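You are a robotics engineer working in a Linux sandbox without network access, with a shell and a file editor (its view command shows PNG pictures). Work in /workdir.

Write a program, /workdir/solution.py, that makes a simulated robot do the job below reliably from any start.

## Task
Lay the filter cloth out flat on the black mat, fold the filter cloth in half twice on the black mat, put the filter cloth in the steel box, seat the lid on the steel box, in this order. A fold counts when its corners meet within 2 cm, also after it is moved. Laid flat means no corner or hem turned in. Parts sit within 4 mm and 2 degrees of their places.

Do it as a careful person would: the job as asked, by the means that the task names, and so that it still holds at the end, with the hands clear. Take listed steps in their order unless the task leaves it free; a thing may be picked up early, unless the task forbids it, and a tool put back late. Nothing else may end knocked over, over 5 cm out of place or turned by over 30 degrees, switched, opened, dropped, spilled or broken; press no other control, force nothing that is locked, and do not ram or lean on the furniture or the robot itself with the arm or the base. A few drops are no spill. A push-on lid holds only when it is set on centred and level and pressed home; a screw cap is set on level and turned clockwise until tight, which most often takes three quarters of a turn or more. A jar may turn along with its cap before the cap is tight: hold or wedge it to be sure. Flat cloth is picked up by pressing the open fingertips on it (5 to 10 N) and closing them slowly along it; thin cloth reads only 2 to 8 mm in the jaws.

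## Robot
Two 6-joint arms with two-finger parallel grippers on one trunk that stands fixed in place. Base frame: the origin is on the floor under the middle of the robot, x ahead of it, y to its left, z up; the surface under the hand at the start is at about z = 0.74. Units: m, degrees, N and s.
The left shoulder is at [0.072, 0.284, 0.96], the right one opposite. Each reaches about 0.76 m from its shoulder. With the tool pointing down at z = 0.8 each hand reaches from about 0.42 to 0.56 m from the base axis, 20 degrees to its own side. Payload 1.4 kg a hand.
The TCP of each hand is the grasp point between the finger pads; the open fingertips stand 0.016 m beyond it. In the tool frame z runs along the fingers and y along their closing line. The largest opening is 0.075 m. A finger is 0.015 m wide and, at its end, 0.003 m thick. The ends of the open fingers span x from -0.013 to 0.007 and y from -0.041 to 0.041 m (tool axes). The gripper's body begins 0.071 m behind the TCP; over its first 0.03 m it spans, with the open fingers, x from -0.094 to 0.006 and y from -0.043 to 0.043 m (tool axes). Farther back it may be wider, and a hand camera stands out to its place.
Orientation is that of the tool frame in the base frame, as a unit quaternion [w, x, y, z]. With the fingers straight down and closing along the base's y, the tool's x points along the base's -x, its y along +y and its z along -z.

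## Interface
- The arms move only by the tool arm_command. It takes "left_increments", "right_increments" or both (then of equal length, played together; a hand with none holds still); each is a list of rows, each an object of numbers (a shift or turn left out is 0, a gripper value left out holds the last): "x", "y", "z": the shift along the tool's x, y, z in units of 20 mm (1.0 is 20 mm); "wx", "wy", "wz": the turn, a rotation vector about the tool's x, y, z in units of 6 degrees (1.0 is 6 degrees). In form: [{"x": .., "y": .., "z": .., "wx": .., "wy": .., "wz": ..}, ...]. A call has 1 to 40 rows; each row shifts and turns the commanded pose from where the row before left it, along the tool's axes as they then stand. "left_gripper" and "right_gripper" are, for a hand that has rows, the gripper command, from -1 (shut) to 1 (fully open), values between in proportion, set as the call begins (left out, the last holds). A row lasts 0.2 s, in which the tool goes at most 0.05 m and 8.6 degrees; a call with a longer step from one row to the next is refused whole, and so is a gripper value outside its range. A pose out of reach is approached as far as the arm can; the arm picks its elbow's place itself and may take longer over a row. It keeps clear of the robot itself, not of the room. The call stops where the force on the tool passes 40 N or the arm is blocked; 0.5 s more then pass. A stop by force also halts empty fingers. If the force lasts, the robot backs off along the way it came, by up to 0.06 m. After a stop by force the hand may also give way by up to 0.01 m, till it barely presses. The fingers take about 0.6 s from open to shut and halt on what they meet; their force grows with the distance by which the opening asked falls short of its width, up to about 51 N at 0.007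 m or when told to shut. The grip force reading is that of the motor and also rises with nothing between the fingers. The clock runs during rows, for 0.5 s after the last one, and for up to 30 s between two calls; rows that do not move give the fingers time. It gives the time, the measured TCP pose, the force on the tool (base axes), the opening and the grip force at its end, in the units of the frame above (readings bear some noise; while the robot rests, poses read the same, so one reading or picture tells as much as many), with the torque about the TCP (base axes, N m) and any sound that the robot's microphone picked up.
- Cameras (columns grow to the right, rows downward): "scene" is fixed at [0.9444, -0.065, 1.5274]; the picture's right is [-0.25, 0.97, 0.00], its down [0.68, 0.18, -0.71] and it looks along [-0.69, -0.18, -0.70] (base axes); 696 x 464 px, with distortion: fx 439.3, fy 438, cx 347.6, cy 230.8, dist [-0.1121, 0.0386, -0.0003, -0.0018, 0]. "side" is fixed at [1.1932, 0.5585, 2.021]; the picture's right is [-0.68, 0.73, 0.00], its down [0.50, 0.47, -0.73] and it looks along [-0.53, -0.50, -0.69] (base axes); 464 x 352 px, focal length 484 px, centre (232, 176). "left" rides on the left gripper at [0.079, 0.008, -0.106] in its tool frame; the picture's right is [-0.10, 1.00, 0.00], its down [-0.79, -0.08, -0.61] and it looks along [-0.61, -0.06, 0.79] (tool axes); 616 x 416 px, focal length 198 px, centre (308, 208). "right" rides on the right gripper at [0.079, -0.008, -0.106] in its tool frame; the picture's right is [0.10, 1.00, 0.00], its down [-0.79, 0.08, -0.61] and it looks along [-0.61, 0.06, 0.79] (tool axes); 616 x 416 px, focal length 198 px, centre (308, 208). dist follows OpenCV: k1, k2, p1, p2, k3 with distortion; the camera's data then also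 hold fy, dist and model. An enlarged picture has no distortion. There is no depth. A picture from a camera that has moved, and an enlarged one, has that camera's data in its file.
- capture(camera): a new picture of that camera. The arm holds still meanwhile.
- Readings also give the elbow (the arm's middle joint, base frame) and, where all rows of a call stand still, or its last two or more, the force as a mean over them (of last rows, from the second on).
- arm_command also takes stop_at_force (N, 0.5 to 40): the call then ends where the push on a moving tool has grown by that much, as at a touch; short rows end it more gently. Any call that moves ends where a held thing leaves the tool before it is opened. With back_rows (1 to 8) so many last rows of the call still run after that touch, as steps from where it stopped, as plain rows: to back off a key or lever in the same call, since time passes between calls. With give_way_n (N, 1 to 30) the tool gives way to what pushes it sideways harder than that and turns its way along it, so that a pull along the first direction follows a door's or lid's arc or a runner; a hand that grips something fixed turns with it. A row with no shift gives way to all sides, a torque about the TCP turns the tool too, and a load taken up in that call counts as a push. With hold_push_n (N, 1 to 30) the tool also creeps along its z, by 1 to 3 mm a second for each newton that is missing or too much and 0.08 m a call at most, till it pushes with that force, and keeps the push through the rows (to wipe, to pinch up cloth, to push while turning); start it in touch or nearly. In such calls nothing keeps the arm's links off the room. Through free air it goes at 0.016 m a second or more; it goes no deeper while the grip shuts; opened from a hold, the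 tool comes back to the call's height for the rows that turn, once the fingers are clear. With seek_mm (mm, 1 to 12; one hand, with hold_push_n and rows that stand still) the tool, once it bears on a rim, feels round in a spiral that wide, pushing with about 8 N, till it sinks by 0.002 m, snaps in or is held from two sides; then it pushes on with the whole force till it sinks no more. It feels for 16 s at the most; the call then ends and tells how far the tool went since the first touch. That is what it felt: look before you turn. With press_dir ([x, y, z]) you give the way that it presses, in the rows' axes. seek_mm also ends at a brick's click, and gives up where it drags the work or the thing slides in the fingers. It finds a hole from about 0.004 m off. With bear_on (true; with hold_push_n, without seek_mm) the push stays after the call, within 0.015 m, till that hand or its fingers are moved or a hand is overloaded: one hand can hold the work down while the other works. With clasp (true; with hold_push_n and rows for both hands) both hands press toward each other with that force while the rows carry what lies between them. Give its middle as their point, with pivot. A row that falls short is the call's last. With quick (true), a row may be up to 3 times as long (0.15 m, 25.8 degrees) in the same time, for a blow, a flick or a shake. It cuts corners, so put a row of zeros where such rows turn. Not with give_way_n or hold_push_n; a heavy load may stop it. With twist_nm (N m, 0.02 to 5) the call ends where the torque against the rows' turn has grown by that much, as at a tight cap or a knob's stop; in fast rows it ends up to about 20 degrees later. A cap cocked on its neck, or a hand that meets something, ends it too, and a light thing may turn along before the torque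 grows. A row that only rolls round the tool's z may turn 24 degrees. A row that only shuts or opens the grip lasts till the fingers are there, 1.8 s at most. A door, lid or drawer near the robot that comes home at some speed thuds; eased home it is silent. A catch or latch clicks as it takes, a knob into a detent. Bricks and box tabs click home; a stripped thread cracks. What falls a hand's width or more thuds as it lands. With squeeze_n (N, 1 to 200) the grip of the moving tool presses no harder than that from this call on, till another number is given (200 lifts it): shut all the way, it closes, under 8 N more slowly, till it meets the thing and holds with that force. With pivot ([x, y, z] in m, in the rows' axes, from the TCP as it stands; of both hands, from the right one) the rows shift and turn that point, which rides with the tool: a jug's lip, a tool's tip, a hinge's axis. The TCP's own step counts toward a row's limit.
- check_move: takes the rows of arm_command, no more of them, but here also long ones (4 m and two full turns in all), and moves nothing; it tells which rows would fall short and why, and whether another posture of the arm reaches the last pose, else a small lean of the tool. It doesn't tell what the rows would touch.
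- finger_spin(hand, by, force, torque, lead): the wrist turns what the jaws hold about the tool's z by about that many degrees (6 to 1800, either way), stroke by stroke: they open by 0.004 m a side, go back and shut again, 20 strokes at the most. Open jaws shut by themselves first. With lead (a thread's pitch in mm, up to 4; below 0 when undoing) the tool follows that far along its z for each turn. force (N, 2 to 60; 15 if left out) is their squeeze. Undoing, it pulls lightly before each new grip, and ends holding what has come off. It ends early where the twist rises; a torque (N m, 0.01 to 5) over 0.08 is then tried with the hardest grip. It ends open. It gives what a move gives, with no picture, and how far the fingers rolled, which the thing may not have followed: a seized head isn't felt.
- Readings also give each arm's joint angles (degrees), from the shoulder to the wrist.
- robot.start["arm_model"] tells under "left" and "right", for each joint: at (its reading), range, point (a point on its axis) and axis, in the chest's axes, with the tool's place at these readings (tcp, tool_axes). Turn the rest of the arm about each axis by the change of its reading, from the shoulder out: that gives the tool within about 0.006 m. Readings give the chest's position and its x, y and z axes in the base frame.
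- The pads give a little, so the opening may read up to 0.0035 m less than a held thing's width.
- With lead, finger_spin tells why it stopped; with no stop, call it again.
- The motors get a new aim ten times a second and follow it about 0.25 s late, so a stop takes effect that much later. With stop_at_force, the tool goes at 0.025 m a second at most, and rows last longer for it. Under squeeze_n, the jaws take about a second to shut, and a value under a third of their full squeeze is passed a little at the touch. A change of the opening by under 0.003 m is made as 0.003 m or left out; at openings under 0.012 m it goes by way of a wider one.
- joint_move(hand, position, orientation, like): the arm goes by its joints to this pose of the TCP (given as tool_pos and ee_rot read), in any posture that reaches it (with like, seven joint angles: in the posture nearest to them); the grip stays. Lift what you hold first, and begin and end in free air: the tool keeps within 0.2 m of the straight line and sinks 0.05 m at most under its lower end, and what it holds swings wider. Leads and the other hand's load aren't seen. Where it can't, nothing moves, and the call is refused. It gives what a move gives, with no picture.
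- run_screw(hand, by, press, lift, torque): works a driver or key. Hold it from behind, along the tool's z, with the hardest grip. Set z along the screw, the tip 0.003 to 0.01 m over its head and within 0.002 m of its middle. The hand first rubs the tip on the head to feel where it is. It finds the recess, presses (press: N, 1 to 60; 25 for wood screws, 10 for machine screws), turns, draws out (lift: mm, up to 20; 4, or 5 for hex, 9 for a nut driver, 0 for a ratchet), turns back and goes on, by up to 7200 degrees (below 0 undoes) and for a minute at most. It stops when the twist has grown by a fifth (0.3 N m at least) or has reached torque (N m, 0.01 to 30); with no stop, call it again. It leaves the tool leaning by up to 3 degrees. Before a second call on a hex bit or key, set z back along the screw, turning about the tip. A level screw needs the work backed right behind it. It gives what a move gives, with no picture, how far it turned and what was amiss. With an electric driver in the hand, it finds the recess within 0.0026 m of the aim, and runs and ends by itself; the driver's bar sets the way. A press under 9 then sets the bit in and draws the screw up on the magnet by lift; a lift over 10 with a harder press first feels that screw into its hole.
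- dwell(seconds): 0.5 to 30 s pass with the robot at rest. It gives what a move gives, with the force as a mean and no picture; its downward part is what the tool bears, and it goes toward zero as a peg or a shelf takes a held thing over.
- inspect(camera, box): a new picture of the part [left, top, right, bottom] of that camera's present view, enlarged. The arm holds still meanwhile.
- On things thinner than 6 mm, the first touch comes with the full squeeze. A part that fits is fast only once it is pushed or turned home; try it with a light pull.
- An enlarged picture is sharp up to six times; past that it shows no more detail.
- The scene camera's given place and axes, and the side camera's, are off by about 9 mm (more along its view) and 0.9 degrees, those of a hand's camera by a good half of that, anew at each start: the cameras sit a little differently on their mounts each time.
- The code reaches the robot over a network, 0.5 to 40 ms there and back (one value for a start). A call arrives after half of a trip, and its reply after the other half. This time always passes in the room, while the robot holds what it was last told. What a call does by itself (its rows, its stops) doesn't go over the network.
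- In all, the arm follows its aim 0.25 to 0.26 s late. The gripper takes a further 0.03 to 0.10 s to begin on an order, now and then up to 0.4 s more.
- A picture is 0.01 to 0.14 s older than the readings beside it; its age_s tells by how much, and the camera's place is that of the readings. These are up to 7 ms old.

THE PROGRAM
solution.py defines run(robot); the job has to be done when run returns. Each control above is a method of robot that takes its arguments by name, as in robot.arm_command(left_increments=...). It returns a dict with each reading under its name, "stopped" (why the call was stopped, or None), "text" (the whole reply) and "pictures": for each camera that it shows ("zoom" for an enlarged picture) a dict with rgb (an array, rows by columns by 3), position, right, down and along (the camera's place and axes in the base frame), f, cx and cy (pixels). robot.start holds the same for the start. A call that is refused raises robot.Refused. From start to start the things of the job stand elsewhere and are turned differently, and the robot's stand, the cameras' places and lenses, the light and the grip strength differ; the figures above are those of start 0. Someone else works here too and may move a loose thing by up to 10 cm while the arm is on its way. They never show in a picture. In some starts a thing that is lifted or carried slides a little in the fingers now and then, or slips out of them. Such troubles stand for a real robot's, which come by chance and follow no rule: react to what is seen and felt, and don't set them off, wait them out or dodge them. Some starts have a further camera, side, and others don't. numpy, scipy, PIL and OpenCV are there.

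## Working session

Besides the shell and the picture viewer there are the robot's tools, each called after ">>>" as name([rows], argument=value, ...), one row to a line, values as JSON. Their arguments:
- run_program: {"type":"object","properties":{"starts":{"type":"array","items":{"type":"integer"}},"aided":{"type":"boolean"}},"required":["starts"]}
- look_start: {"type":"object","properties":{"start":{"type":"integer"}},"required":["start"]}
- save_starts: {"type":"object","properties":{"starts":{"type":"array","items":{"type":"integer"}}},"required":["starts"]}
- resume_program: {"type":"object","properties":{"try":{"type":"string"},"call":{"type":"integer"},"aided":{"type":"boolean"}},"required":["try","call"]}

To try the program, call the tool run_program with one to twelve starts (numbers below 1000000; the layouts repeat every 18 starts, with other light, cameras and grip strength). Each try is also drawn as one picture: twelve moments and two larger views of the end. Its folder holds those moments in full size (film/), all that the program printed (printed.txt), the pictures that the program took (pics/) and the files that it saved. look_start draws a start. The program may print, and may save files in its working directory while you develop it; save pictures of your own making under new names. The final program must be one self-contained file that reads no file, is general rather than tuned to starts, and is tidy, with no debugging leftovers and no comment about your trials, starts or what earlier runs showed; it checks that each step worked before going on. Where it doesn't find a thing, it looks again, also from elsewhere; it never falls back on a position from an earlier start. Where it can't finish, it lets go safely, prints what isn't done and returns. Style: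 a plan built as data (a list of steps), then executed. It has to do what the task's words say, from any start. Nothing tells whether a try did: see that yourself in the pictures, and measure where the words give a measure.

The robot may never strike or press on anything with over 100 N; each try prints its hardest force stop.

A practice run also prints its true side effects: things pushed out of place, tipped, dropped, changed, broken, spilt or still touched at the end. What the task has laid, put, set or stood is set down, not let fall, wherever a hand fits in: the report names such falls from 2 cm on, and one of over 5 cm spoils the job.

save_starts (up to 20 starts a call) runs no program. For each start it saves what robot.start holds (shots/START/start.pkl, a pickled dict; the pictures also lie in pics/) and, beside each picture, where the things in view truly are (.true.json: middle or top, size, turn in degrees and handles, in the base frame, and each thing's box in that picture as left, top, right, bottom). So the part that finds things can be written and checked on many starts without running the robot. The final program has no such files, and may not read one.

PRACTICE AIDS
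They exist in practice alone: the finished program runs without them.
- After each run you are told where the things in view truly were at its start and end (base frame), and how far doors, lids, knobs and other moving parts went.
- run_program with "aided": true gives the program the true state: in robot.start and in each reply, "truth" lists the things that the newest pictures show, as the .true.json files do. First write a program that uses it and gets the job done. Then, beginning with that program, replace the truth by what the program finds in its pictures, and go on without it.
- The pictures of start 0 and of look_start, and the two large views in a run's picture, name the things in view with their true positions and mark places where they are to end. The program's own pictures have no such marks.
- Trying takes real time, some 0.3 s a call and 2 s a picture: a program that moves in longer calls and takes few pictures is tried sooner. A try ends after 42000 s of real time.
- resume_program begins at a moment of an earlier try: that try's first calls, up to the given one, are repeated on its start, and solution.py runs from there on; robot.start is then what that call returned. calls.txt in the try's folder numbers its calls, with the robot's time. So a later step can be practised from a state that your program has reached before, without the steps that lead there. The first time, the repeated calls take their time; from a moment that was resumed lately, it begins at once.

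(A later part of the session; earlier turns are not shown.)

```bash
cd /workdir && cat src/h_cloth_steps.py src/i_box.py src/y_job.py src/z_run.py
```

```text
# ---------------------------------------------------------------- spreading

LAYING = ((0.3, 0.295, 85, -35), (0.2, 0.19, 70, -5), (0.11, 0.09, 45, 20), (0.05, 0.035, 20, 40), (0, 0.014, 0, 50))


class Site:
    """Where the cloth is to lie: its middle, and the way that leads from its near hem to its far one."""

    def __init__(self, middle, ahead):
        self.middle, self.ahead, self.left = np.array(middle), direction(ahead), left_of(direction(ahead))

    def xy(self, ahead, left=0.0):
        return self.middle + ahead * self.ahead + left * self.left


def choose_site(rig):
    near = max(-0.205, rig.left.foot[0] / 2 + rig.right.foot[0] / 2 + 0.245)
    return Site((near + CLOTH_SIDE / 2, 0.025), 0.0)


class Hold:
    """A corner in the jaws, and how the hand must turn to lay the cloth ahead of it on the site."""

    def __init__(self, scoop, toward, site):
        self.scoop, self.hand, self.hem = scoop, scoop.hand, scoop.hem(toward)
        self.yaw = heading(toward) - self.hem + wrap(heading(-side_of(self.hand) * site.left) - heading(toward))
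        self.flips = direction(heading(scoop.bisector) + self.yaw) @ site.ahead < 0

    def joints(self, tip, share, steep, bend, guess):
        """For the cloth turned so far to the site, falling away ahead so steeply and bent so at the fingertips."""
        over, bend = (np.pi - steep, -bend) if self.flips else (steep, bend)
        yaw = share * self.yaw
        return self.hand.reach(tip, self.scoop.carrying(self.hem, yaw, over, bend), guess,
                               np.r_[direction(self.hem + yaw), 0])

    def strain(self, site):
        """How far the wrist would fall short of keeping the hem untwisted."""
        lying = self.scoop.facing + self.yaw - self.flips * side_of(self.hand) * np.pi / 2
        hanging = lying + side_of(self.hand) * np.pi / 4
        rolls = [facing - self.hand.outward(site.xy(ahead, side_of(self.hand) * 0.14))
                 for facing, ahead in ((hanging, 0.2), (lying, -0.15))]
        return sum((max(abs(roll) - rad(112), 0) / rad(60)) ** 2 for roll in rolls)


def best_pair(rig, site, corners, limit):
    """The cheapest scoops of two corners, by the left hand and the right, that keep the arms apart."""
    choices = [[(s.cost + min(Hold(s, other.xy - corner.xy, site).strain(site), 2.5), s)
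                for s in scoop_options(hand, corner)]
               for hand, corner, other in zip(rig.hands, corners, corners[::-1])]
    pairs = sorted(((a + b, s, t) for a, s in choices[0] for b, t in choices[1]), key=lambda pair: pair[0])
    return next(((cost, [s, t]) for cost, s, t in pairs if cost < limit and gap_between(s.balls, t.balls) > 0.03),
                (np.inf, None))


def shunning(corner, shunned):
    return sum(cost for xy, cost in shunned if norm(corner.xy - xy) < 0.03)


def choose_hem(rig, site, outline, shunned):
    """Scoops for the two pointed places of the outline that most likely span a whole hem."""
    def corner_cost(corner):
        return min(corner.doubt, 12) / 4 + min(corner.blunt / 0.012, 1) + shunning(corner, shunned)

    pairs = [(corner_cost(a) + corner_cost(b) + abs(norm(a.xy - b.xy) - CLOTH_SIDE + 0.01) / 0.04
              + min(outline.bulge(a.xy, b.xy) / 0.03, 2), a, b)
             for a, b in permutations(outline.corners, 2)
             if norm(a.xy - b.xy) > 0.18 and unit(a.xy - b.xy) @ site.left > -0.35]
    best = (np.inf, None)
    for cost, *corners in sorted(pairs, key=lambda pair: pair[0]):
        extra, scoops = best_pair(rig, site, corners, 2 * (best[0] - cost)) if cost < best[0] else (0, None)
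        if scoops:
            best = (cost + extra / 2, scoops)
    note('hem cost', float(best[0]))
    return best[1]


def choose_corner(rig, outline, shunned):
    """A scoop, by the left hand if it can, of the place of the outline that is most likely a corner."""
    options = [(min(corner.doubt, 30) / 3 + scoop.cost + 4 * (hand is rig.right) + 2 * shunning(corner, shunned), scoop)
               for corner in outline.corners for hand in rig.hands for scoop in scoop_options(hand, corner)[:1]]
    return [min(options, key=lambda option: option[0])[1]] if options else None


def trail_out(rig, site, hand):
    """Hang the cloth by one corner and trail it over the mat, which brings its other corners out."""
    side = side_of(hand)
    start, end = site.xy(0.14, 0.02 - 0.17 * side), site.xy(-0.11, 0.03 + 0.16 * side)
    facing = hand.outward(site.middle)
    rise = [upright(hand, at((hand.tip[:2] + start) / 2, 0.28)), upright(hand, at(start, 0.46), facing)]
    fall = [upright(hand, at(start + share * (end - start), height), facing)
            for share, height in ((0.14, 0.39), (0.8, 0.09), (1, 0.012))]
    if rig.line({hand: rise}, speed=0.25) and rig.line({hand: fall}, speed=0.18):
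        let_go(rig, [hand], 0.03)


def hang_and_lay(rig, site, scoops):
    """Lift the cloth by two places, draw it taut, and lay it out by drawing it toward the robot."""
    left, right = rig.hands
    holds = [Hold(s, t.xy - s.xy, site) for s, t in (scoops, scoops[::-1])]
    middle, across = (left.tip + right.tip)[:2] / 2, (left.tip - right.tip)[:2]
    swing, span = wrap(heading(site.left) - heading(across)), norm(across)
    front = 0.01 - CLOTH_SIDE / 2
    top = site.xy(front + 0.34)

    def lead(stops, **options):
        routes = {hand: [hand.q] for hand in rig.hands}
        for xy, width, height, share, steep, bend in stops:
            way = direction(heading(across) + share * swing)
            for hold in holds:
                tip = at(xy + side_of(hold.hand) * width / 2 * way, height)
                routes[hold.hand].append(hold.joints(tip, share, steep(hold), bend(hold), routes[hold.hand][-1]))
        if not rig.line({hand: route[1:] for hand, route in routes.items()}, **options):
            raise Failed('a corner was lost on the way')

    def rising(share):
        return (lambda hold: np.pi / 2 * (2 - share if hold.flips else share),
                lambda hold: (1 - share) * np.pi / 2 * (-1 if hold.flips else 1) - share * rad(45))

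    def fixed(steep, bend):
        return lambda hold: rad(steep), lambda hold: rad(bend)

    lead([(middle + share ** 2 * (top - middle), max(0.96 * span, share * 0.2), 0.02 + 0.32 * share ** 0.7, share,
           *rising(share ** 0.6)) for share in (0.1, 0.25, 0.5, 0.75, 1)], speed=0.22)
    for _ in range(8):
        span = norm(left.tip - right.tip)
        lead([(top, span + 0.03, 0.34, 1, *rising(1))], speed=0.05)
        if norm(left.tip - right.tip) < span + 0.018:
            break
    span = norm(left.tip - right.tip)
    note('taut', float(span), 'flips', [h.flips for h in holds], [round(np.degrees(h.yaw)) for h in holds])
    aside = np.array([max(-0.13 - site.xy(front)[0], 0.02), 0.035]) * (span > CLOTH_SIDE + 0.035)
    lead([(site.xy(front + ahead) + aside * (1 - ahead / 0.3), span + 0.008, height, 1, *fixed(steep, bend))
          for ahead, height, steep, bend in LAYING], speed=0.16)
    stage('laid', scoops)


def flaw(outline, site):
    """How far the outline is from the whole square lying on the mat; under 1, no corner or hem is turned in."""
    quad = outline.quad(site.ahead)
    if quad is None:
        return np.inf
    sides = [(a.xy, b.xy) for a, b in zip(quad, quad[1:] + quad[:1])]
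    note('quad', 'sides', np.array([norm(a - b) for a, b in sides]), 'bulge', np.array([outline.bulge(a, b, 0.03) for a, b in sides]), 'blunt', np.array([c.blunt for c in quad]), 'angle', [round(np.degrees(c.angle)) for c in quad])
    return max([(1 - outline.area / CLOTH_SIDE ** 2) / 0.04]
               + [max(c.blunt / 0.009, (np.abs(c.xy) - MAT_HALF).max() / 0.008) for c in quad]
               + [max((CLOTH_SIDE - norm(a - b)) / 0.016, outline.bulge(a, b, 0.03) / 0.012) for a, b in sides])


def lies_flat(job):
    return flaw(job.cloth, job.site) < min(0.8 + 0.1 * job.tries[spread_cloth], 1.5)


def spread_cloth(job):
    """One round of spreading: lay the cloth out by a hem or, where none shows, trail it out by a corner."""
    rig, site, outline = job.rig, job.site, job.cloth
    if not len(outline.points):
        raise Failed('the cloth is not in view')
    heap = outline.area < 0.035 and np.ptp(outline.points, axis=0).max() < 0.27 or outline.middle[1] > 0.2
    stuck = job.lays >= 3 and outline.area < 0.9 * CLOTH_SIDE ** 2
    scoops = (not heap and not stuck and choose_hem(rig, site, outline, job.shunned)
              or choose_corner(rig, outline, job.shunned))
    if not scoops or job.misses >= 3:
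        hand, job.shunned, job.lays, job.misses = pinch_anywhere(rig, outline), [], 0, 0
        return hand and trail_out(rig, site, hand)
    if not take(rig, scoops, 0.035):
        job.shunned, job.misses = job.shunned + [(scoop.xy, 3.0) for scoop in scoops], job.misses + 1
    elif len(scoops) == 2:
        job.shunned, job.lays, job.misses = [], job.lays + 1, 0
        hang_and_lay(rig, site, scoops)
        job.shunned = [(hand.tip[:2], 1.0) for hand in rig.hands]
        let_go(rig, rig.hands)
    else:
        trail_out(rig, site, scoops[0].hand)
        job.shunned, job.lays, job.misses = [], 0, 0


# ---------------------------------------------------------------- folding

End = namedtuple('End', 'xy inward')
HANG_HEIGHT = 0.178
TRAILING = ((0.235, 0.168, -5, 45), (0.195, 0.147, -5, 40), (0.14, 0.125, -5, 40), (0.08, 0.08, -5, 45),
            (0.025, 0.03, 0, 48), (0, 0.012, 0, 50))


def line_ends(job, along):
    """The two ends of the printed line that halves the cloth and runs about that way, the one behind first."""
    middle, _, angle = cv2.minAreaRect(np.float32(job.cloth.points))
    along = direction(heading(along) + wrap(rad(angle) - heading(along), np.pi / 2))
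    half = np.ptp(job.cloth.points @ along) / 2
    places = [printed_line(job.views, middle - half * way, way, (0.02, 0.06), LAYER, 0.025) for way in (along, -along)]
    if any(xy is None for xy in places):
        raise Failed('the line to fold on does not show')
    along = unit(places[1] - places[0])
    return [End(job.cloth.crossing(xy, along), way) for xy, way in zip(places, (along, -along))]


def pinch_line(rig, hand, end, ahead, tilt):
    """Pinch the cloth up at this end of the line, the fingers pointing ahead by this tilt at least."""
    options = [pinch for pinch in scoop_options(hand, end, 1, (tilt,), (90,), LinePinch) if direction(pinch.facing) @ ahead > 0]
    if not options or not take(rig, options, 0.015):
        raise Failed('the line cannot be taken')
    return options[0]


def lead_line(rig, grips, way, stops, speed):
    """Lead the pinches through stops that give each its place, its height and how far it points against the way."""
    routes = {grip.hand: [grip.hand.q] for grip in grips}
    for stop in stops:
        for grip, (xy, height, trailing) in zip(grips, stop):
            axes = tipped(way, rad(trailing)) @ about_z(wrap(heading(way) - heading(grip.inward), np.pi)) @ grip.axes
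            routes[grip.hand].append(grip.hand.reach(at(xy, height), axes, routes[grip.hand][-1], np.r_[left_of(way), 0]))
    if not rig.line({hand: route[1:] for hand, route in routes.items()}, speed) or min(hand.width for hand in routes) < HOLDING:
        raise Failed('the cloth was lost on the way')


def folding_place(job):
    """Where the middle of the cloth is to lie once folded: ahead between the arms, and clear of the box."""
    site, between = job.site, (job.rig.left.foot + job.rig.right.foot)[:2] / 2
    clear = np.clip(0.333 - (between - job.box.middle) @ site.left, 0, 0.05)
    return site.xy(-0.003, (between - site.middle) @ site.left + clear)


def fold_once(job):
    """Lift the cloth by its middle line, so that both halves hang from it, and lay them down on one side."""
    rig, ahead = job.rig, job.site.ahead
    near_end, far_end = line_ends(job, ahead)
    place = folding_place(job)
    far_hand = min(rig.hands, key=lambda hand: norm(far_end.xy - hand.foot[:2]) + 2 * norm(place - hand.foot[:2]))
    way = side_of(far_hand) * job.site.left
    far = pinch_line(rig, far_hand, far_end, ahead, 36)
    lead_line(rig, [far], way, [[(far.pinch, 0.018, 40)]], 0.1)
    grips = [pinch_line(rig, rig.other(far_hand), near_end, ahead, 6), far]
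    start = np.array([grip.pinch for grip in grips])
    end = place + CLOTH_SIDE / 4 * way
    halves = np.outer([-0.5, 0.5], ahead)
    top = end - TRAILING[0][0] * way + norm(start[1] - start[0]) * halves
    lead_line(rig, grips, way, [zip(start + share * (top - start), [rise * HANG_HEIGHT] * 2, (-12, 42))
                                for share, rise in ((0.05, 0.4), (0.25, 0.8), (0.5, 1), (0.9, 1))], 0.16)
    lead_line(rig, grips, way, [zip(top + 0.02 * halves, [TRAILING[0][1]] * 2, TRAILING[0][2:])], 0.05)
    span = (far.hand.tip - grips[0].hand.tip)[:2] @ ahead + 0.004
    note('  span', np.array([norm(start[1] - start[0]), span]))
    stage('hanging', grips, 0.17)
    lead_line(rig, grips, way, [zip(end - back * way + span * halves, [height] * 2, trailing)
                                for back, height, *trailing in TRAILING[1:]], 0.12)
    stage('laid', grips, 0.17)
    let_go(rig, rig.hands)


FOLD_ARC = ((0.03, 0.09), (0.11, 0.22), (0.3, 0.35), (0.5, 0.39), (0.68, 0.33), (0.83, 0.2), (0.95, 0.06), (1, 0))


def fold_route(scoop, other, goal, arc=FOLD_ARC):
    """Joint angles that carry a scooped corner over onto the goal, and how badly the arm manages that."""
    hand, hem = scoop.hand, scoop.hem(other.xy - scoop.xy)
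    along = direction(hem)
    held = scoop.pinch - scoop.xy - 0.004 * scoop.inward
    start, end = scoop.xy + held, goal - held + 2 * (held @ along) * along
    route, strain = [scoop.q], 0.0
    for share, rise in arc:
        tip = at(start + share * (end - start), 0.015 + rise * norm(end - start))
        over = np.pi - 2 * np.arctan2(rise, share)
        relief = turn([0, scoop.tilt * (0.35 * np.sin(over) + 0.3 * over / np.pi), 0])
        axes = scoop.carrying(hem, 0, over, np.pi / 2 - over * 135 / 180) @ relief
        route.append(hand.reach(tip, axes, route[-1], np.r_[along, 0]))
        place, actual = hand.pose(route[-1])
        strain = max(strain, norm(place - tip) / 0.002 + norm((axes.T - actual.T) @ np.r_[along, 0]) / 0.3)
    return route[1:], strain + norm(turn_vector(axes.T @ actual)) / rad(30)


def plan_fold(rig, corners, goals):
    """The cost and the scoops, by the left hand and the right, that best carry the corners onto the goals."""
    choices = []
    for hand, corner, other, goal in zip(rig.hands, corners, corners[::-1], goals):
        choices.append([])
        for scoop in scoop_options(hand, corner, 2, (0, 24), (side_of(hand) * VARIANT['swing'],)):
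            route, strain = fold_route(scoop, other, goal, FOLD_ARC[1::2])
            stops = np.array([scoop.pose(HOVER), scoop.q] + route)
            between = interp1d(range(len(stops)), stops, axis=0)(np.linspace(0, len(stops) - 1, 2 * len(stops) - 1))
            choices[-1].append((scoop.cost + strain, scoop, [hand.balls(q) for q in between]))
    plans = [(a + b + max(0.03 - min(map(gap_between, left_balls, right_balls)), 0) / 0.005, [s, t])
             for a, s, left_balls in choices[0] for b, t, right_balls in choices[1]]
    return min(plans, key=lambda plan: plan[0], default=(np.inf, None))


def fold_again(job):
    """Scoop up the two far corners and carry them over onto the near ones."""
    rig = job.rig
    near_left, far_left, far_right, near_right = job.cloth.quad(job.site.ahead)
    goals = (near_left.xy, near_right.xy)
    cost, scoops = plan_fold(rig, (far_left, far_right), goals)
    note('fold plan', float(cost), *goals)
    if not scoops or not take(rig, scoops, 0.02):
        raise Failed('the corners cannot be taken')
    routes = {s.hand: fold_route(s, t, goal)[0] for s, t, goal in zip(scoops, scoops[::-1], goals)}
    for part in (slice(0, 2), slice(2, 6), slice(6, None)):
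        if not rig.line({hand: route[part] for hand, route in routes.items()}, speed=0.12):
            raise Failed('a corner was lost on the way')
        stage_fold(part.start, scoops)
    rig.settle(rig.hands)
    stage_fold('end', scoops)
    let_go(rig, rig.hands)


def has_shape(outline, short, long):
    """Whether the outline fills a rectangle with these sides; a flap that is off makes it wider or leaves it gaps."""
    if not len(outline.points):
        return False
    sides = sorted(cv2.minAreaRect(np.float32(outline.points))[1])
    note('shape', np.array(sides), 'fill', outline.area / (short * long))
    return sides[0] < short + VARIANT['wide'] and sides[1] < long + VARIANT['long'] and outline.area > VARIANT['fill'] * short * long


def folded_once(job):
    return has_shape(job.cloth, CLOTH_SIDE / 2, CLOTH_SIDE) and job.cloth.quad(job.site.ahead) is not None


def folded_twice(job):
    return has_shape(job.cloth, CLOTH_SIDE / 2, CLOTH_SIDE / 2)


# ---------------------------------------------------------------- into the box

BOX_TRAILING = ((0.27, 0.135, 0), (0.19, 0.13, 10), (0.12, 0.11, 20), (0.06, 0.075, 22), (0.015, 0.04, 18), (0, 0.02, 12))


def box_cloth(job):
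    """Scoop the folded cloth up by the middle of its last fold, and trail it over the rim into the box."""
    rig, box, hand = job.rig, job.box, job.rig.right
    _, far_left, far_right, _ = job.cloth.quad(job.site.ahead)
    inward = left_of(unit(far_left.xy - far_right.xy))
    edge = End(job.cloth.crossing((far_left.xy + far_right.xy) / 2, inward), inward)
    options = [scoop for scoop in scoop_options(hand, edge, 4, (0,), (0,), EdgeScoop) if scoop.facing > 0]
    if not options or not take(rig, options, 0.02):
        raise Failed('the folded cloth cannot be taken')
    scoop, way = options[0], direction(box.yaw - np.pi / 2)
    end = box.middle + (BOX_HALF - 0.03) * way
    yaw = wrap(heading(way) - heading(-inward))
    stops = [(scoop.pinch + 0.02 * inward, 0.07, 0, 0), (scoop.pinch + 0.07 * inward, 0.135, 0.1, 0)]
    stops += [(end - back * way, height, 1, trailing) for back, height, trailing in BOX_TRAILING]
    route = [hand.q]
    for xy, height, share, trailing in stops:
        route.append(hand.reach(at(xy, height), tipped(way, rad(trailing)) @ about_z(share * yaw) @ scoop.axes, route[-1]))
    for part in (slice(1, 4), slice(4, 6), slice(6, None)):
        if not rig.line({hand: route[part]}, speed=0.12):
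            raise Failed('the cloth was lost on the way')
        stage_fold(part.start, [scoop])
    rig.grip({hand: 0.022})
    rig.line({hand: [upright(hand, at(hand.tip[:2] + 0.004 * way, height)) for height in (0.06, 0.13)]}, speed=0.1)


def boxed(job):
    """Whether the cloth shows in the box's opening, and nowhere outside it."""
    grid = Grid(job.box.middle - 0.2, job.box.middle + 0.2, 0.002)
    beyond = job.box.outside(grid.xy)
    shown = [grid.draw(view, cloth_pixels(view) & ~view.hidden, MAT_Z + BOX_RIM) > 0.5 for view in job.views]
    inside, outside = ([(cloth & part).sum() * grid.step ** 2 for cloth in shown] for part in (beyond < 0, beyond > 0.005))
    note('boxed', np.array(inside) * 10, np.array(outside) * 10)
    return max(inside) > 0.008 and sorted(outside)[-2] < 0.0004


# ---------------------------------------------------------------- the job

TIME_LIMIT = 1800
MAT_FOCUS, STEEL_FOCUS = np.array([-0.02, 0.04]), np.array([0.05, -0.3])
VANTAGES = np.array([[0.0, -0.12], [0.05, -0.3], [0.2, -0.2], [-0.1, -0.35]])


class Job:
    """The robot, and the things as they were last seen."""

    def __init__(self, rig):
        self.rig, self.site, self.tries = rig, choose_site(rig), Counter()
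        self.cloth = self.box = self.lid = self.carried = None
        self.views, self.shunned, self.lays, self.misses = [], [], 0, 0

    def track(self, views):
        """Follow the lid and the box in these views, search for them where they have moved, and keep clear of them."""
        lid, box = self.lid, self.box
        self.lid = lid = lid and lid.half and fit_lid(views, lid) or find_lid(views) or lid
        if lid and lid.height < BOX_RIM:
            self.box = box = box and fit_box(hide(views, lid), box) or find_box(views, lid) or box
        if lid and box:
            self.rig.obstacles.update(box=Square(box.middle, box.yaw, BOX_HALF + 0.0015, BOX_RIM),
                                      lid=Square(lid.middle, lid.yaw, LID_HALF, lid.height),
                                      knob=Square(lid.middle, 0.0, KNOB_RADIUS, lid.height + KNOB_TOP))
            stage_things(self)

    def look(self, focus):
        """Stand back, and see the things with all cameras, closely round the focus."""
        rig = self.rig
        rig.travel({hand: watch_pose(hand, focus) for hand in rig.hands})
        hands = [rig.look(hand.name) for hand in rig.hands]
        steel = rig.fixed_views([at(STEEL_FOCUS)], 0.28)
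        self.views = hands + (steel if focus is STEEL_FOCUS else rig.fixed_views([at(focus)], 0.25))
        self.cloth = cloth_outline(self.views)
        stage(f'area {self.cloth.area:.4f}')
        self.track(steel + hands)


def steel_found(job):
    return job.box is not None and job.lid is not None


def find_steel(job):
    """Look closely for the box and the lid, each time from elsewhere."""
    rig, place = job.rig, VANTAGES[job.tries[find_steel] % len(VANTAGES)]
    rig.travel({hand: watch_pose(hand, place) for hand in rig.hands})
    job.track(rig.close_views(rig.hands, [at(STEEL_FOCUS)], 0.28))


Step = namedtuple('Step', 'name act check focus tries fall_back')
PLAN = (
    Step('find the box and the lid', find_steel, steel_found, np.array([-0.06, 0.2]), 5, 0),
    Step('make room for the cloth', park_lid, lid_aside, np.array([-0.06, 0.2]), 4, 0),
    Step('lay the cloth out flat', spread_cloth, lies_flat, MAT_FOCUS, 30, 0),
    Step('fold the cloth in half', fold_once, folded_once, MAT_FOCUS, 8, 1),
    Step('fold the cloth in half again', fold_again, folded_twice, MAT_FOCUS, 6, 2),
    Step('put the cloth in the box', box_cloth, boxed, STEEL_FOCUS, 5, 3),
    Step('seat the lid on the box', seat_lid, seated, STEEL_FOCUS, 8, 0),
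)


def free_hands(job):
    """Set down whatever the hands still hold."""
    rig, carried, job.carried = job.rig, job.carried, None
    if carried and carried.hand.opening == 0 and carried.held():
        with suppress(Failed):
            carried.set_down(rig, parking_place(job))
    if carried and carried.hand.opening == 0:
        leave_knob(rig)
    put_down(rig)


def execute(job, plan):
    """Try each step until its check holds, going back where earlier work has come undone; the steps left."""
    done = 0
    while done < len(plan):
        step = plan[done]
        if step.check(job):
            done += 1
        elif step.fall_back and not plan[done - 1].check(job):
            done -= step.fall_back
        elif job.tries[step.act] >= step.tries or job.rig.time > TIME_LIMIT:
            break
        else:
            job.tries[step.act] += 1
            note('####', step.name, job.tries[step.act])
            try:
                step.act(job)
            except (Failed, job.rig.robot.Refused) as trouble:
                print(f'{step.name}: {trouble}')
            free_hands(job)
            job.look(step.focus)
    return plan[done:]


def run(robot):
    left = PLAN
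    try:
        rig = Rig(robot, start_survey(robot))
        learn_arms(rig)
        left = execute(Job(rig), PLAN)
    except (Failed, robot.Refused) as trouble:
        print(trouble)
    print('Not done: ' + '; '.join(step.name for step in left) if left else 'Done.')
```

```bash
cd /workdir && cat src/f_steel_vision.py src/j_lid.py
```

```text
# ---------------------------------------------------------------- seeing the box and the lid

BOX_HALF, BOX_RIM = 0.1015, 0.048
LID_HALF, LID_ON_TABLE, LID_ON_BOX = 0.105, 0.008, 0.0515
KNOB_RADIUS, KNOB_MIDDLE, KNOB_TOP = 0.016, 0.018, 0.026
SEARCH_GRID = Grid((-0.38, -0.56), (0.40, 0.34), 0.003)
ACROSS_EDGE = np.arange(-0.02, 0.02001, 0.00025)


def mean_over(image, offsets):
    """For each cell of the search grid, the image's mean over these offsets from it."""
    cells = np.int32(np.round(offsets / SEARCH_GRID.step))
    reach = np.abs(cells).max()
    kernel = np.zeros((2 * reach + 1,) * 2, np.float32)
    np.add.at(kernel, tuple((cells + reach).T), 1 / len(cells))
    return cv2.filter2D(image, -1, kernel, borderType=cv2.BORDER_CONSTANT)


def edge_field(views, height):
    """The edges that the views show at this height, as strength times the phase of twice their normal's heading."""
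    total, weight = 0, 0.2
    for view in views:
        image = SEARCH_GRID.draw(view, view.logs, MAT_Z + height)
        usable = cv2.erode(np.float32(SEARCH_GRID.draw(view, ~view.hidden, MAT_Z + height) > 0.99), disc(1))
        slope = (cv2.Sobel(image, -1, 0, 1) + 1j * cv2.Sobel(image, -1, 1, 0)) / 4
        field = (slope ** 2).mean(-1)
        total = total + usable * np.clip((np.sqrt(np.abs(field)) - 0.1) / 0.15, 0, 1) * np.exp(1j * np.angle(field))
        weight = weight + usable
    return np.complex64(total / weight)


def search_square(views, half, height, yaws, bonus):
    """The square whose four sides best fit the edges in the views, with a bonus by place; and its score."""
    field, best = edge_field(views, height), (-np.inf,)
    along = np.linspace(-0.85, 0.85, 60)[:, None] * half
    for yaw in yaws:
        score = bonus
        for normal in (direction(yaw), direction(yaw + np.pi / 2)):
            edges = np.maximum((field * np.exp(-2j * heading(normal))).real, 0).astype(np.float32)
            lines = np.sqrt(np.maximum(mean_over(edges, along * left_of(normal)), 0))
            shift = np.int32(np.round(half * normal / SEARCH_GRID.step))
            score = score + np.roll(lines, shift, (0, 1)) + np.roll(lines, -shift, (0, 1))
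        cell = np.unravel_index(score.argmax(), score.shape)
        best = max(best, (score[cell], yaw, *SEARCH_GRID.place(cell)))
    return Square(best[2:], best[1], half, height), best[0]


def knob_likeness(views, height):
    """For each place, how much it looks like a black knob on a grey plate at this height."""
    ring = np.array([radius * direction(angle) for radius in (0.06, 0.085) for angle in np.arange(0, 6.2, 0.2)])
    total, weight = 0, 0.2
    for view in views:
        plate = mean_over(SEARCH_GRID.draw(view, view.logs[..., 1], MAT_Z + height), ring)
        grey = mean_over(SEARCH_GRID.draw(view, view.grey(), MAT_Z + height), ring)
        z = MAT_Z + height + KNOB_MIDDLE
        knob = cv2.blur(SEARCH_GRID.draw(view, view.logs[..., 1], z), (5, 5))
        usable = SEARCH_GRID.draw(view, ~view.hidden, z) > 0.99
        total, weight = total + usable * grey * np.clip((plate - knob) / 0.7, 0, 1), weight + usable
    return total / weight


def side_profiles(view, square):
    """For each stretch of the square's sides that the view shows: its side and middle, the colours across it,
    the width of a pixel there, and how far outward it would seem to lie for each metre that it lay higher."""
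    for side in range(4):
        normal = direction(square.yaw + side * np.pi / 2)
        for place in np.linspace(-0.68, 0.68, 5) * square.half:
            along = place + np.linspace(-0.014, 0.014, 9)[:, None, None]
            points = square.top(square.middle + along * left_of(normal) + (square.half + ACROSS_EDGE)[:, None] * normal)
            pixels, spot = view.project(points), points[4, len(ACROSS_EDGE) // 2]
            middle = pixels[:, len(ACROSS_EDGE) // 2]
            if view.inside(middle, 4).all() and not view.hidden[tuple(np.int32(middle).T[::-1])].any():
                colours = np.stack([view.sample(view.logs[..., c], pixels).mean(0) for c in range(3)], -1)
                span = abs(left_of(unit(middle[-1] - middle[0])) @ (pixels[4, -1] - pixels[4, 0]))
                ray = spot - view.place
                yield side, spot[:2], colours, np.ptp(ACROSS_EDGE) / span, ray[:2] @ normal / -ray[2]


def rim_brightness(colours, pixel):
    """How much brighter each offset is than both its neighbourhoods."""
    light, gap = colours[:, 2], int(max(0.0025, 2.2 * pixel) / 0.00025)
    light = gaussian_filter1d(light, 2)
    return light - np.maximum(np.roll(light, gap), np.roll(light, -gap))


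def rim_offset(colours, pixel, reach):
    brightness = rim_brightness(colours, pixel) * (np.abs(ACROSS_EDGE) < reach)
    return ACROSS_EDGE[brightness.argmax()] if brightness.max() > 0.06 else None


def plate_offset(colours, pixel, reach):
    """The first sharp change of colour on the way out from a plain plate."""
    gap = int(max(0.0005, pixel) / 0.00025)
    change = norm(np.roll(colours, -gap, 0) - np.roll(colours, gap, 0), axis=1) * (np.abs(ACROSS_EDGE) < reach)
    peaks = (change > max(0.4 * change.max(), 0.12)) & (change >= np.roll(change, -1))
    return ACROSS_EDGE[peaks.argmax()] if peaks.any() else None


def fit_square(views, square, offset_in, play=0.0005):
    """The square moved onto the edges that the views show near its sides, its top free by so much; else None."""
    freedom = np.diag([0.02, 0.02, 0.2, 0.0007, play, 4 * play, 4 * play]) ** 2
    for reach in (0.011, 0.005):
        found = [(side, *(spot - square.middle), offset_in(colours, pixel, reach), pixel, shift)
                 for view in views for side, spot, colours, pixel, shift in side_profiles(view, square)]
        count, found = len(found), np.array([row for row in found if row[3] is not None]).reshape(-1, 6)
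        side, x, y, offset, pixel, shift = found.T
        if len(set(side % 2)) < 2 or len(found) < 6:
            return None
        normal, noise = direction(square.yaw + side * np.pi / 2), 0.0005 + pixel / 2
        slopes = np.c_[normal.T, x * normal[1] - y * normal[0], np.ones(len(side)), shift, shift * x, shift * y]
        change = robust_fit(lambda trial: (slopes @ trial - offset) / noise, freedom, np.zeros(7), 1.0)[0]
        square = Square(square.middle + change[:2], square.yaw + change[2], square.half, square.height + change[4],
                        square.slope + change[5:])
    fits = np.abs(slopes @ change - offset) < 2 * noise
    return square if fits.sum() > 0.5 * count else None


def fit_lid(views, lid):
    return fit_square(views, lid, plate_offset, 0.006)


def fit_box(views, box):
    return fit_square(views, Square(box.middle, box.yaw, BOX_HALF, BOX_RIM), rim_offset)


def find_lid(views):
    """The lid on the table or on the box; where it lies askew, a square of no size under its knob."""
    heights = np.linspace(LID_ON_TABLE, LID_ON_BOX, 7)
    maps = np.array([knob_likeness(views, height) for height in heights])
    note('knob', maps.max((1, 2)))
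    if maps.max() < 0.35:
        return None
    level, *cell = np.argwhere(maps > 0.9 * maps.max()).T
    knob = SEARCH_GRID.place(np.median(cell, 1))
    near = 2.0 * (norm(SEARCH_GRID.xy - knob, axis=-1) < 0.025)
    found = [search_square(views, LID_HALF, height, rad(np.arange(0, 90, 3)), near) for height in heights[[0, -1]]]
    fits = [fit_lid(views, square) for square, _ in sorted(found, key=lambda pair: -pair[1])]
    return next((lid for lid in fits if lid and norm(lid.middle - knob) < 0.02),
                Square(knob, 0.0, 0.0, heights[level].mean()))


def find_box(views, lid):
    """The open box, which does not stand where the lid lies."""
    taken = np.float32(norm(SEARCH_GRID.xy - lid.middle, axis=-1) < LID_HALF) if lid else 0
    square, score = search_square(views, BOX_HALF, BOX_RIM, rad(np.arange(-45, 45, 3)), -2 * taken)
    note('box score', float(score))
    return fit_box(views, square) if score > 2.6 else None


def rim_shows(view, lid):
    """Whether a view from above shows the box's bright rim outside some side of the lid."""
    ridges = [[], [], [], []]
    for side, _, colours, pixel, _ in side_profiles(view, lid):
        grey = colours[:, 0] - colours[:, 1] - view.white[0] < 0.13
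        ridges[side].append((rim_brightness(colours, pixel) * grey * (np.abs(ACROSS_EDGE - 0.01) < 0.0075)).max())
    note('   ridges', *[float(np.median(side)) if len(side) > 2 else None for side in ridges])
    return any(len(side) > 2 and np.median(side) > 0.25 for side in ridges)


def hide(views, lid):
    """Mark in the views what the lid covers."""
    for view in views:
        outline = view.project(lid.top(Square(lid.middle, lid.yaw, lid.half + 0.005).corners()))
        view.hidden = cv2.fillConvexPoly(np.uint8(view.hidden), np.int32(outline), 1) > 0
    return views


# ---------------------------------------------------------------- the lid

LID_WEIGHT = 4.0
KNOB_BITE = 0.012
KNOB_WIDTHS = (0.024, 0.036)
CARRY_HEIGHT = LID_ON_BOX + 0.028
SEATING_SHY = 0.004


def overhead_pose(hand, square, quarter):
    """A pose from which the hand's camera looks down on the square; the gripper hides one side of it."""
    way = hand.outward(square.middle)
    facing = way + quarter * np.pi / 2 + wrap(square.yaw - way, np.pi / 2)
    axes = grip_axes(facing, rad(20), facing - rad(120) if quarter else way)
    camera = at(square.middle, square.height + 0.39)
    return hand.reach(camera + axes @ (TCP_TO_TIP - hand.survey.mount[hand.name][0]), axes)


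def knob_joints(hand, lid, axes, back=0.0, rise=0.0):
    return hand.joints(at(lid.middle, lid.height + KNOB_MIDDLE + rise) + (KNOB_BITE - back) * axes[:, 2], axes)


def knob_axes(hand, lid, goals):
    """The most upright axes with which the hand holds the knob both here and at the goals."""
    for intrusion in (0.0, 0.006, 0.012):
        for tilt in rad(np.arange(0, 53, 2)):
            for swing in rad([0, 15, -15, 30, -30]):
                axes = grip_axes(hand.outward(lid.middle) + swing, tilt)
                poses = (knob_joints(hand, place, about_z(wrap(place.yaw - lid.yaw, np.pi / 2)) @ axes, rise=rise)
                         for place in [lid] + goals for rise in (0.004, CARRY_HEIGHT - place.height))
                if all(hand.can_take(q, intrusion) for q in poses):
                    return axes
    raise Failed('the lid is out of reach')


class Carried:
    """The lid in a hand, as it was last seen."""

    def __init__(self, hand, lid):
        self.hand = hand
        self.fix(lid)

    def fix(self, lid):
        tip, axes = self.hand.pose()
        level = turn(np.r_[left_of(lid.slope), 0])
        self.lid = lid
        self.offset, self.axes = level @ (tip - at(lid.middle, lid.height)), level @ axes

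    def joints(self, xy, height, yaw):
        turned = about_z(wrap(yaw - self.lid.yaw, np.pi / 2))
        return self.hand.joints(at(xy, height) + turned @ self.offset, turned @ self.axes)

    def expected(self):
        """Where the lid is now, if it has not slid."""
        tip, axes = self.hand.pose()
        turned = axes @ self.axes.T
        middle = tip - turned @ self.offset
        return Square(middle, self.lid.yaw + heading(turned[:, 0]), LID_HALF, middle[2] - MAT_Z, -turned[:2, 2])

    def held(self):
        return KNOB_WIDTHS[0] < self.hand.width < KNOB_WIDTHS[1]

    def move(self, rig, stops, speed, **extras):
        went = rig.line({self.hand: [self.joints(*stop) for stop in stops]}, speed, **extras)
        if not went or not self.held():
            raise Failed('the lid met something' if self.held() else 'the lid is not in the hand')

    def look(self, views):
        """Learn from these pictures how the lid has slid in the hand."""
        lid = self.expected()
        near = 2.0 * (norm(SEARCH_GRID.xy - lid.middle, axis=-1) < 0.025)
        seen = fit_lid(views, lid) or fit_lid(views, search_square(
            views, LID_HALF, lid.height, lid.yaw + rad(np.arange(-15, 16, 3)), near)[0])
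        stage_lid('carried', lid, seen)
        self.fix(seen or lid)
        return self.expected()

    def set_down(self, rig, place):
        """Carry the lid to this place on the table, lower it and let it go."""
        now = self.expected()
        self.move(rig, [(now.middle, CARRY_HEIGHT, now.yaw), (place.middle, CARRY_HEIGHT, place.yaw),
                        (place.middle, LID_ON_TABLE + 0.015, place.yaw)], 0.12)
        self.move(rig, [(place.middle, LID_ON_TABLE, place.yaw)], 0.03)
        leave_knob(rig)


def take_lid(job, goals):
    """Grip the knob and lift the lid clear of the box's rim."""
    rig, hand, lid = job.rig, job.rig.right, job.lid
    for name in ('lid', 'knob', 'box') if lid.height > BOX_RIM - 0.01 else ('lid', 'knob'):
        rig.obstacles.pop(name, None)
    axes, rise = knob_axes(hand, lid, goals), 0.0 if lid.half else 0.004
    note('knob tilt', round(np.degrees(np.arccos(-axes[2, 2]))))
    rig.travel({hand: knob_joints(hand, lid, axes, 0.05, 0.03), rig.left: watch_pose(rig.left, goals[0].middle)},
               openings={hand: 0.065})
    if lid.half:
        lid = fit_lid(rig.close_views([rig.left], [at(lid.middle, lid.height)], 0.15) + [rig.glance(hand)], lid)
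        stage_lid('before grip', job.lid, lid)
        if lid is None:
            raise Failed('the lid is no longer where it was')
    if not rig.line({hand: [knob_joints(hand, lid, axes, back, rise + 0.1 * back) for back in (0.03, 0)]}, speed=0.07):
        raise Failed('the fingers met the lid')
    rig.settle([hand], 0.002)
    rig.grip({hand: 0.0}, rows=4, squeeze_n=200)
    closing = unit(axes[:2, 1])
    middle = lid.middle + ((hand.tip[:2] - lid.middle) @ closing) * closing
    job.carried = carried = Carried(hand, Square(middle, lid.yaw, LID_HALF, lid.height))
    carried.move(rig, [(middle, lid.height + 0.002, lid.yaw)], 0.05)
    hand.burden = LID_WEIGHT
    carried.move(rig, [(middle, lid.height + 0.015, lid.yaw), (middle, CARRY_HEIGHT + 6 * rise, lid.yaw)], 0.1)
    return carried


def leave_knob(rig):
    hand = rig.right
    hand.burden = 0.0
    rig.play({hand: [hand.q]})
    rig.grip({hand: 0.06}, rows=3)
    tip, axes = hand.pose()
    rig.line({hand: [hand.reach(tip - 0.035 * axes[:, 2] + 0.03 * UP, axes, hand.q)]}, speed=0.12)


def parking_place(job):
    """A place on the table behind the box, clear of the mat."""
    behind = max(job.box.corners()[:, 0].max() + LID_HALF + 0.03, np.clip(job.lid.middle[0], 0.135, 0.18))
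    return Square((behind, -0.34), 0.0, LID_HALF, LID_ON_TABLE)


def lid_aside(job):
    site = Square(job.site.middle, heading(job.site.ahead), CLOTH_SIDE / 2)
    corners = job.lid.corners()
    return site.outside(np.linspace(corners, np.roll(corners, 1, 0), 20)).min() > 0.022


def park_lid(job):
    place = parking_place(job)
    take_lid(job, [place]).set_down(job.rig, place)


def bring_over_box(job, carried, beside):
    """Measure the box with the lid held beside it, and carry the lid over it; again if the box moves meanwhile."""
    rig, last = job.rig, None
    for _ in range(3):
        carried.move(rig, [(beside.middle, CARRY_HEIGHT, beside.yaw)], 0.15)
        views = rig.close_views([rig.left], [at(job.box.middle, BOX_RIM), at(beside.middle, BOX_RIM)], 0.19)
        lid = carried.look(views)
        box = fit_box(hide(views, lid), job.box) or find_box(views, lid)
        stage_box('beside', box)
        if box is None:
            break
        job.box = box
        carried.move(rig, [(box.middle, CARRY_HEIGHT, box.yaw)], 0.12)
        views = rig.close_views([rig.left], [at(box.middle, BOX_RIM)], 0.15)
        under = fit_box(hide(views, carried.look(views)), box)
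        stage_box('under lid', under)
        if any(other and norm(other.middle - box.middle) < most for other, most in ((under, 0.012), (last, 0.003))):
            return box
        last = box
    raise Failed('the box is not where it was')


def seat_lid(job):
    """Set the lid down a little short of its place, and draw it on until its lip drops in."""
    rig, hand, box = job.rig, job.rig.right, job.box
    beside = Square(box.middle + [0.19, 0], box.yaw, LID_HALF, CARRY_HEIGHT)
    carried = take_lid(job, [Square(box.middle, box.yaw, LID_HALF, LID_ON_BOX), beside])
    box = bring_over_box(job, carried, beside)
    onward = direction(box.yaw + rad((-135, -45, 135, 45)[job.tries[seat_lid] % 4]))
    aim = box.middle - SEATING_SHY * onward
    carried.move(rig, [(aim, LID_ON_BOX + 0.013, box.yaw)], 0.05, rows=3)
    rig.settle([hand], 0.0012, 3)
    carried.move(rig, [(aim, LID_ON_BOX + 0.002, box.yaw)], 0.02)
    hand.burden = 0.0
    rig.play({hand: [hand.q] * 2}, squeeze_n=6)
    stage_lid('unloaded', carried.expected(), None, aim)
    start = hand.q.copy()
    for force in (2.5, 3.5, 4.2, 5, 6):
        rig.play({hand: [start] * 3}, loads={hand: hand.bearing(np.r_[force * onward, 0])})
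        stage_lid(f'drawn {force}', carried.expected(), None, aim)
        if (hand.tip - hand.pose(start)[0])[:2] @ onward > 0.012:
            break
    leave_knob(rig)


def seated(job):
    """Whether the lid lies level on the rim, and no part of the rim shows beside it from above."""
    rig, lid = job.rig, job.lid
    if not lid.half or lid.height < BOX_RIM or norm(lid.middle - job.box.middle) > 0.03:
        return False
    above = []
    for quarter in (0, 1):
        rig.travel({rig.right: overhead_pose(rig.right, lid, quarter)})
        above.append(rig.zoom(rig.look('right'), [at(lid.middle, lid.height)], 0.14))
    lid = fit_lid(rig.close_views([rig.left], [at(lid.middle, lid.height)], 0.14) + above, lid)
    stage_lid('END', job.lid, lid)
    return (lid is not None and lid.height < LID_ON_BOX + 0.0018 and norm(lid.slope) < rad(0.85)
            and not any([rim_shows(view, lid) for view in above]))
```

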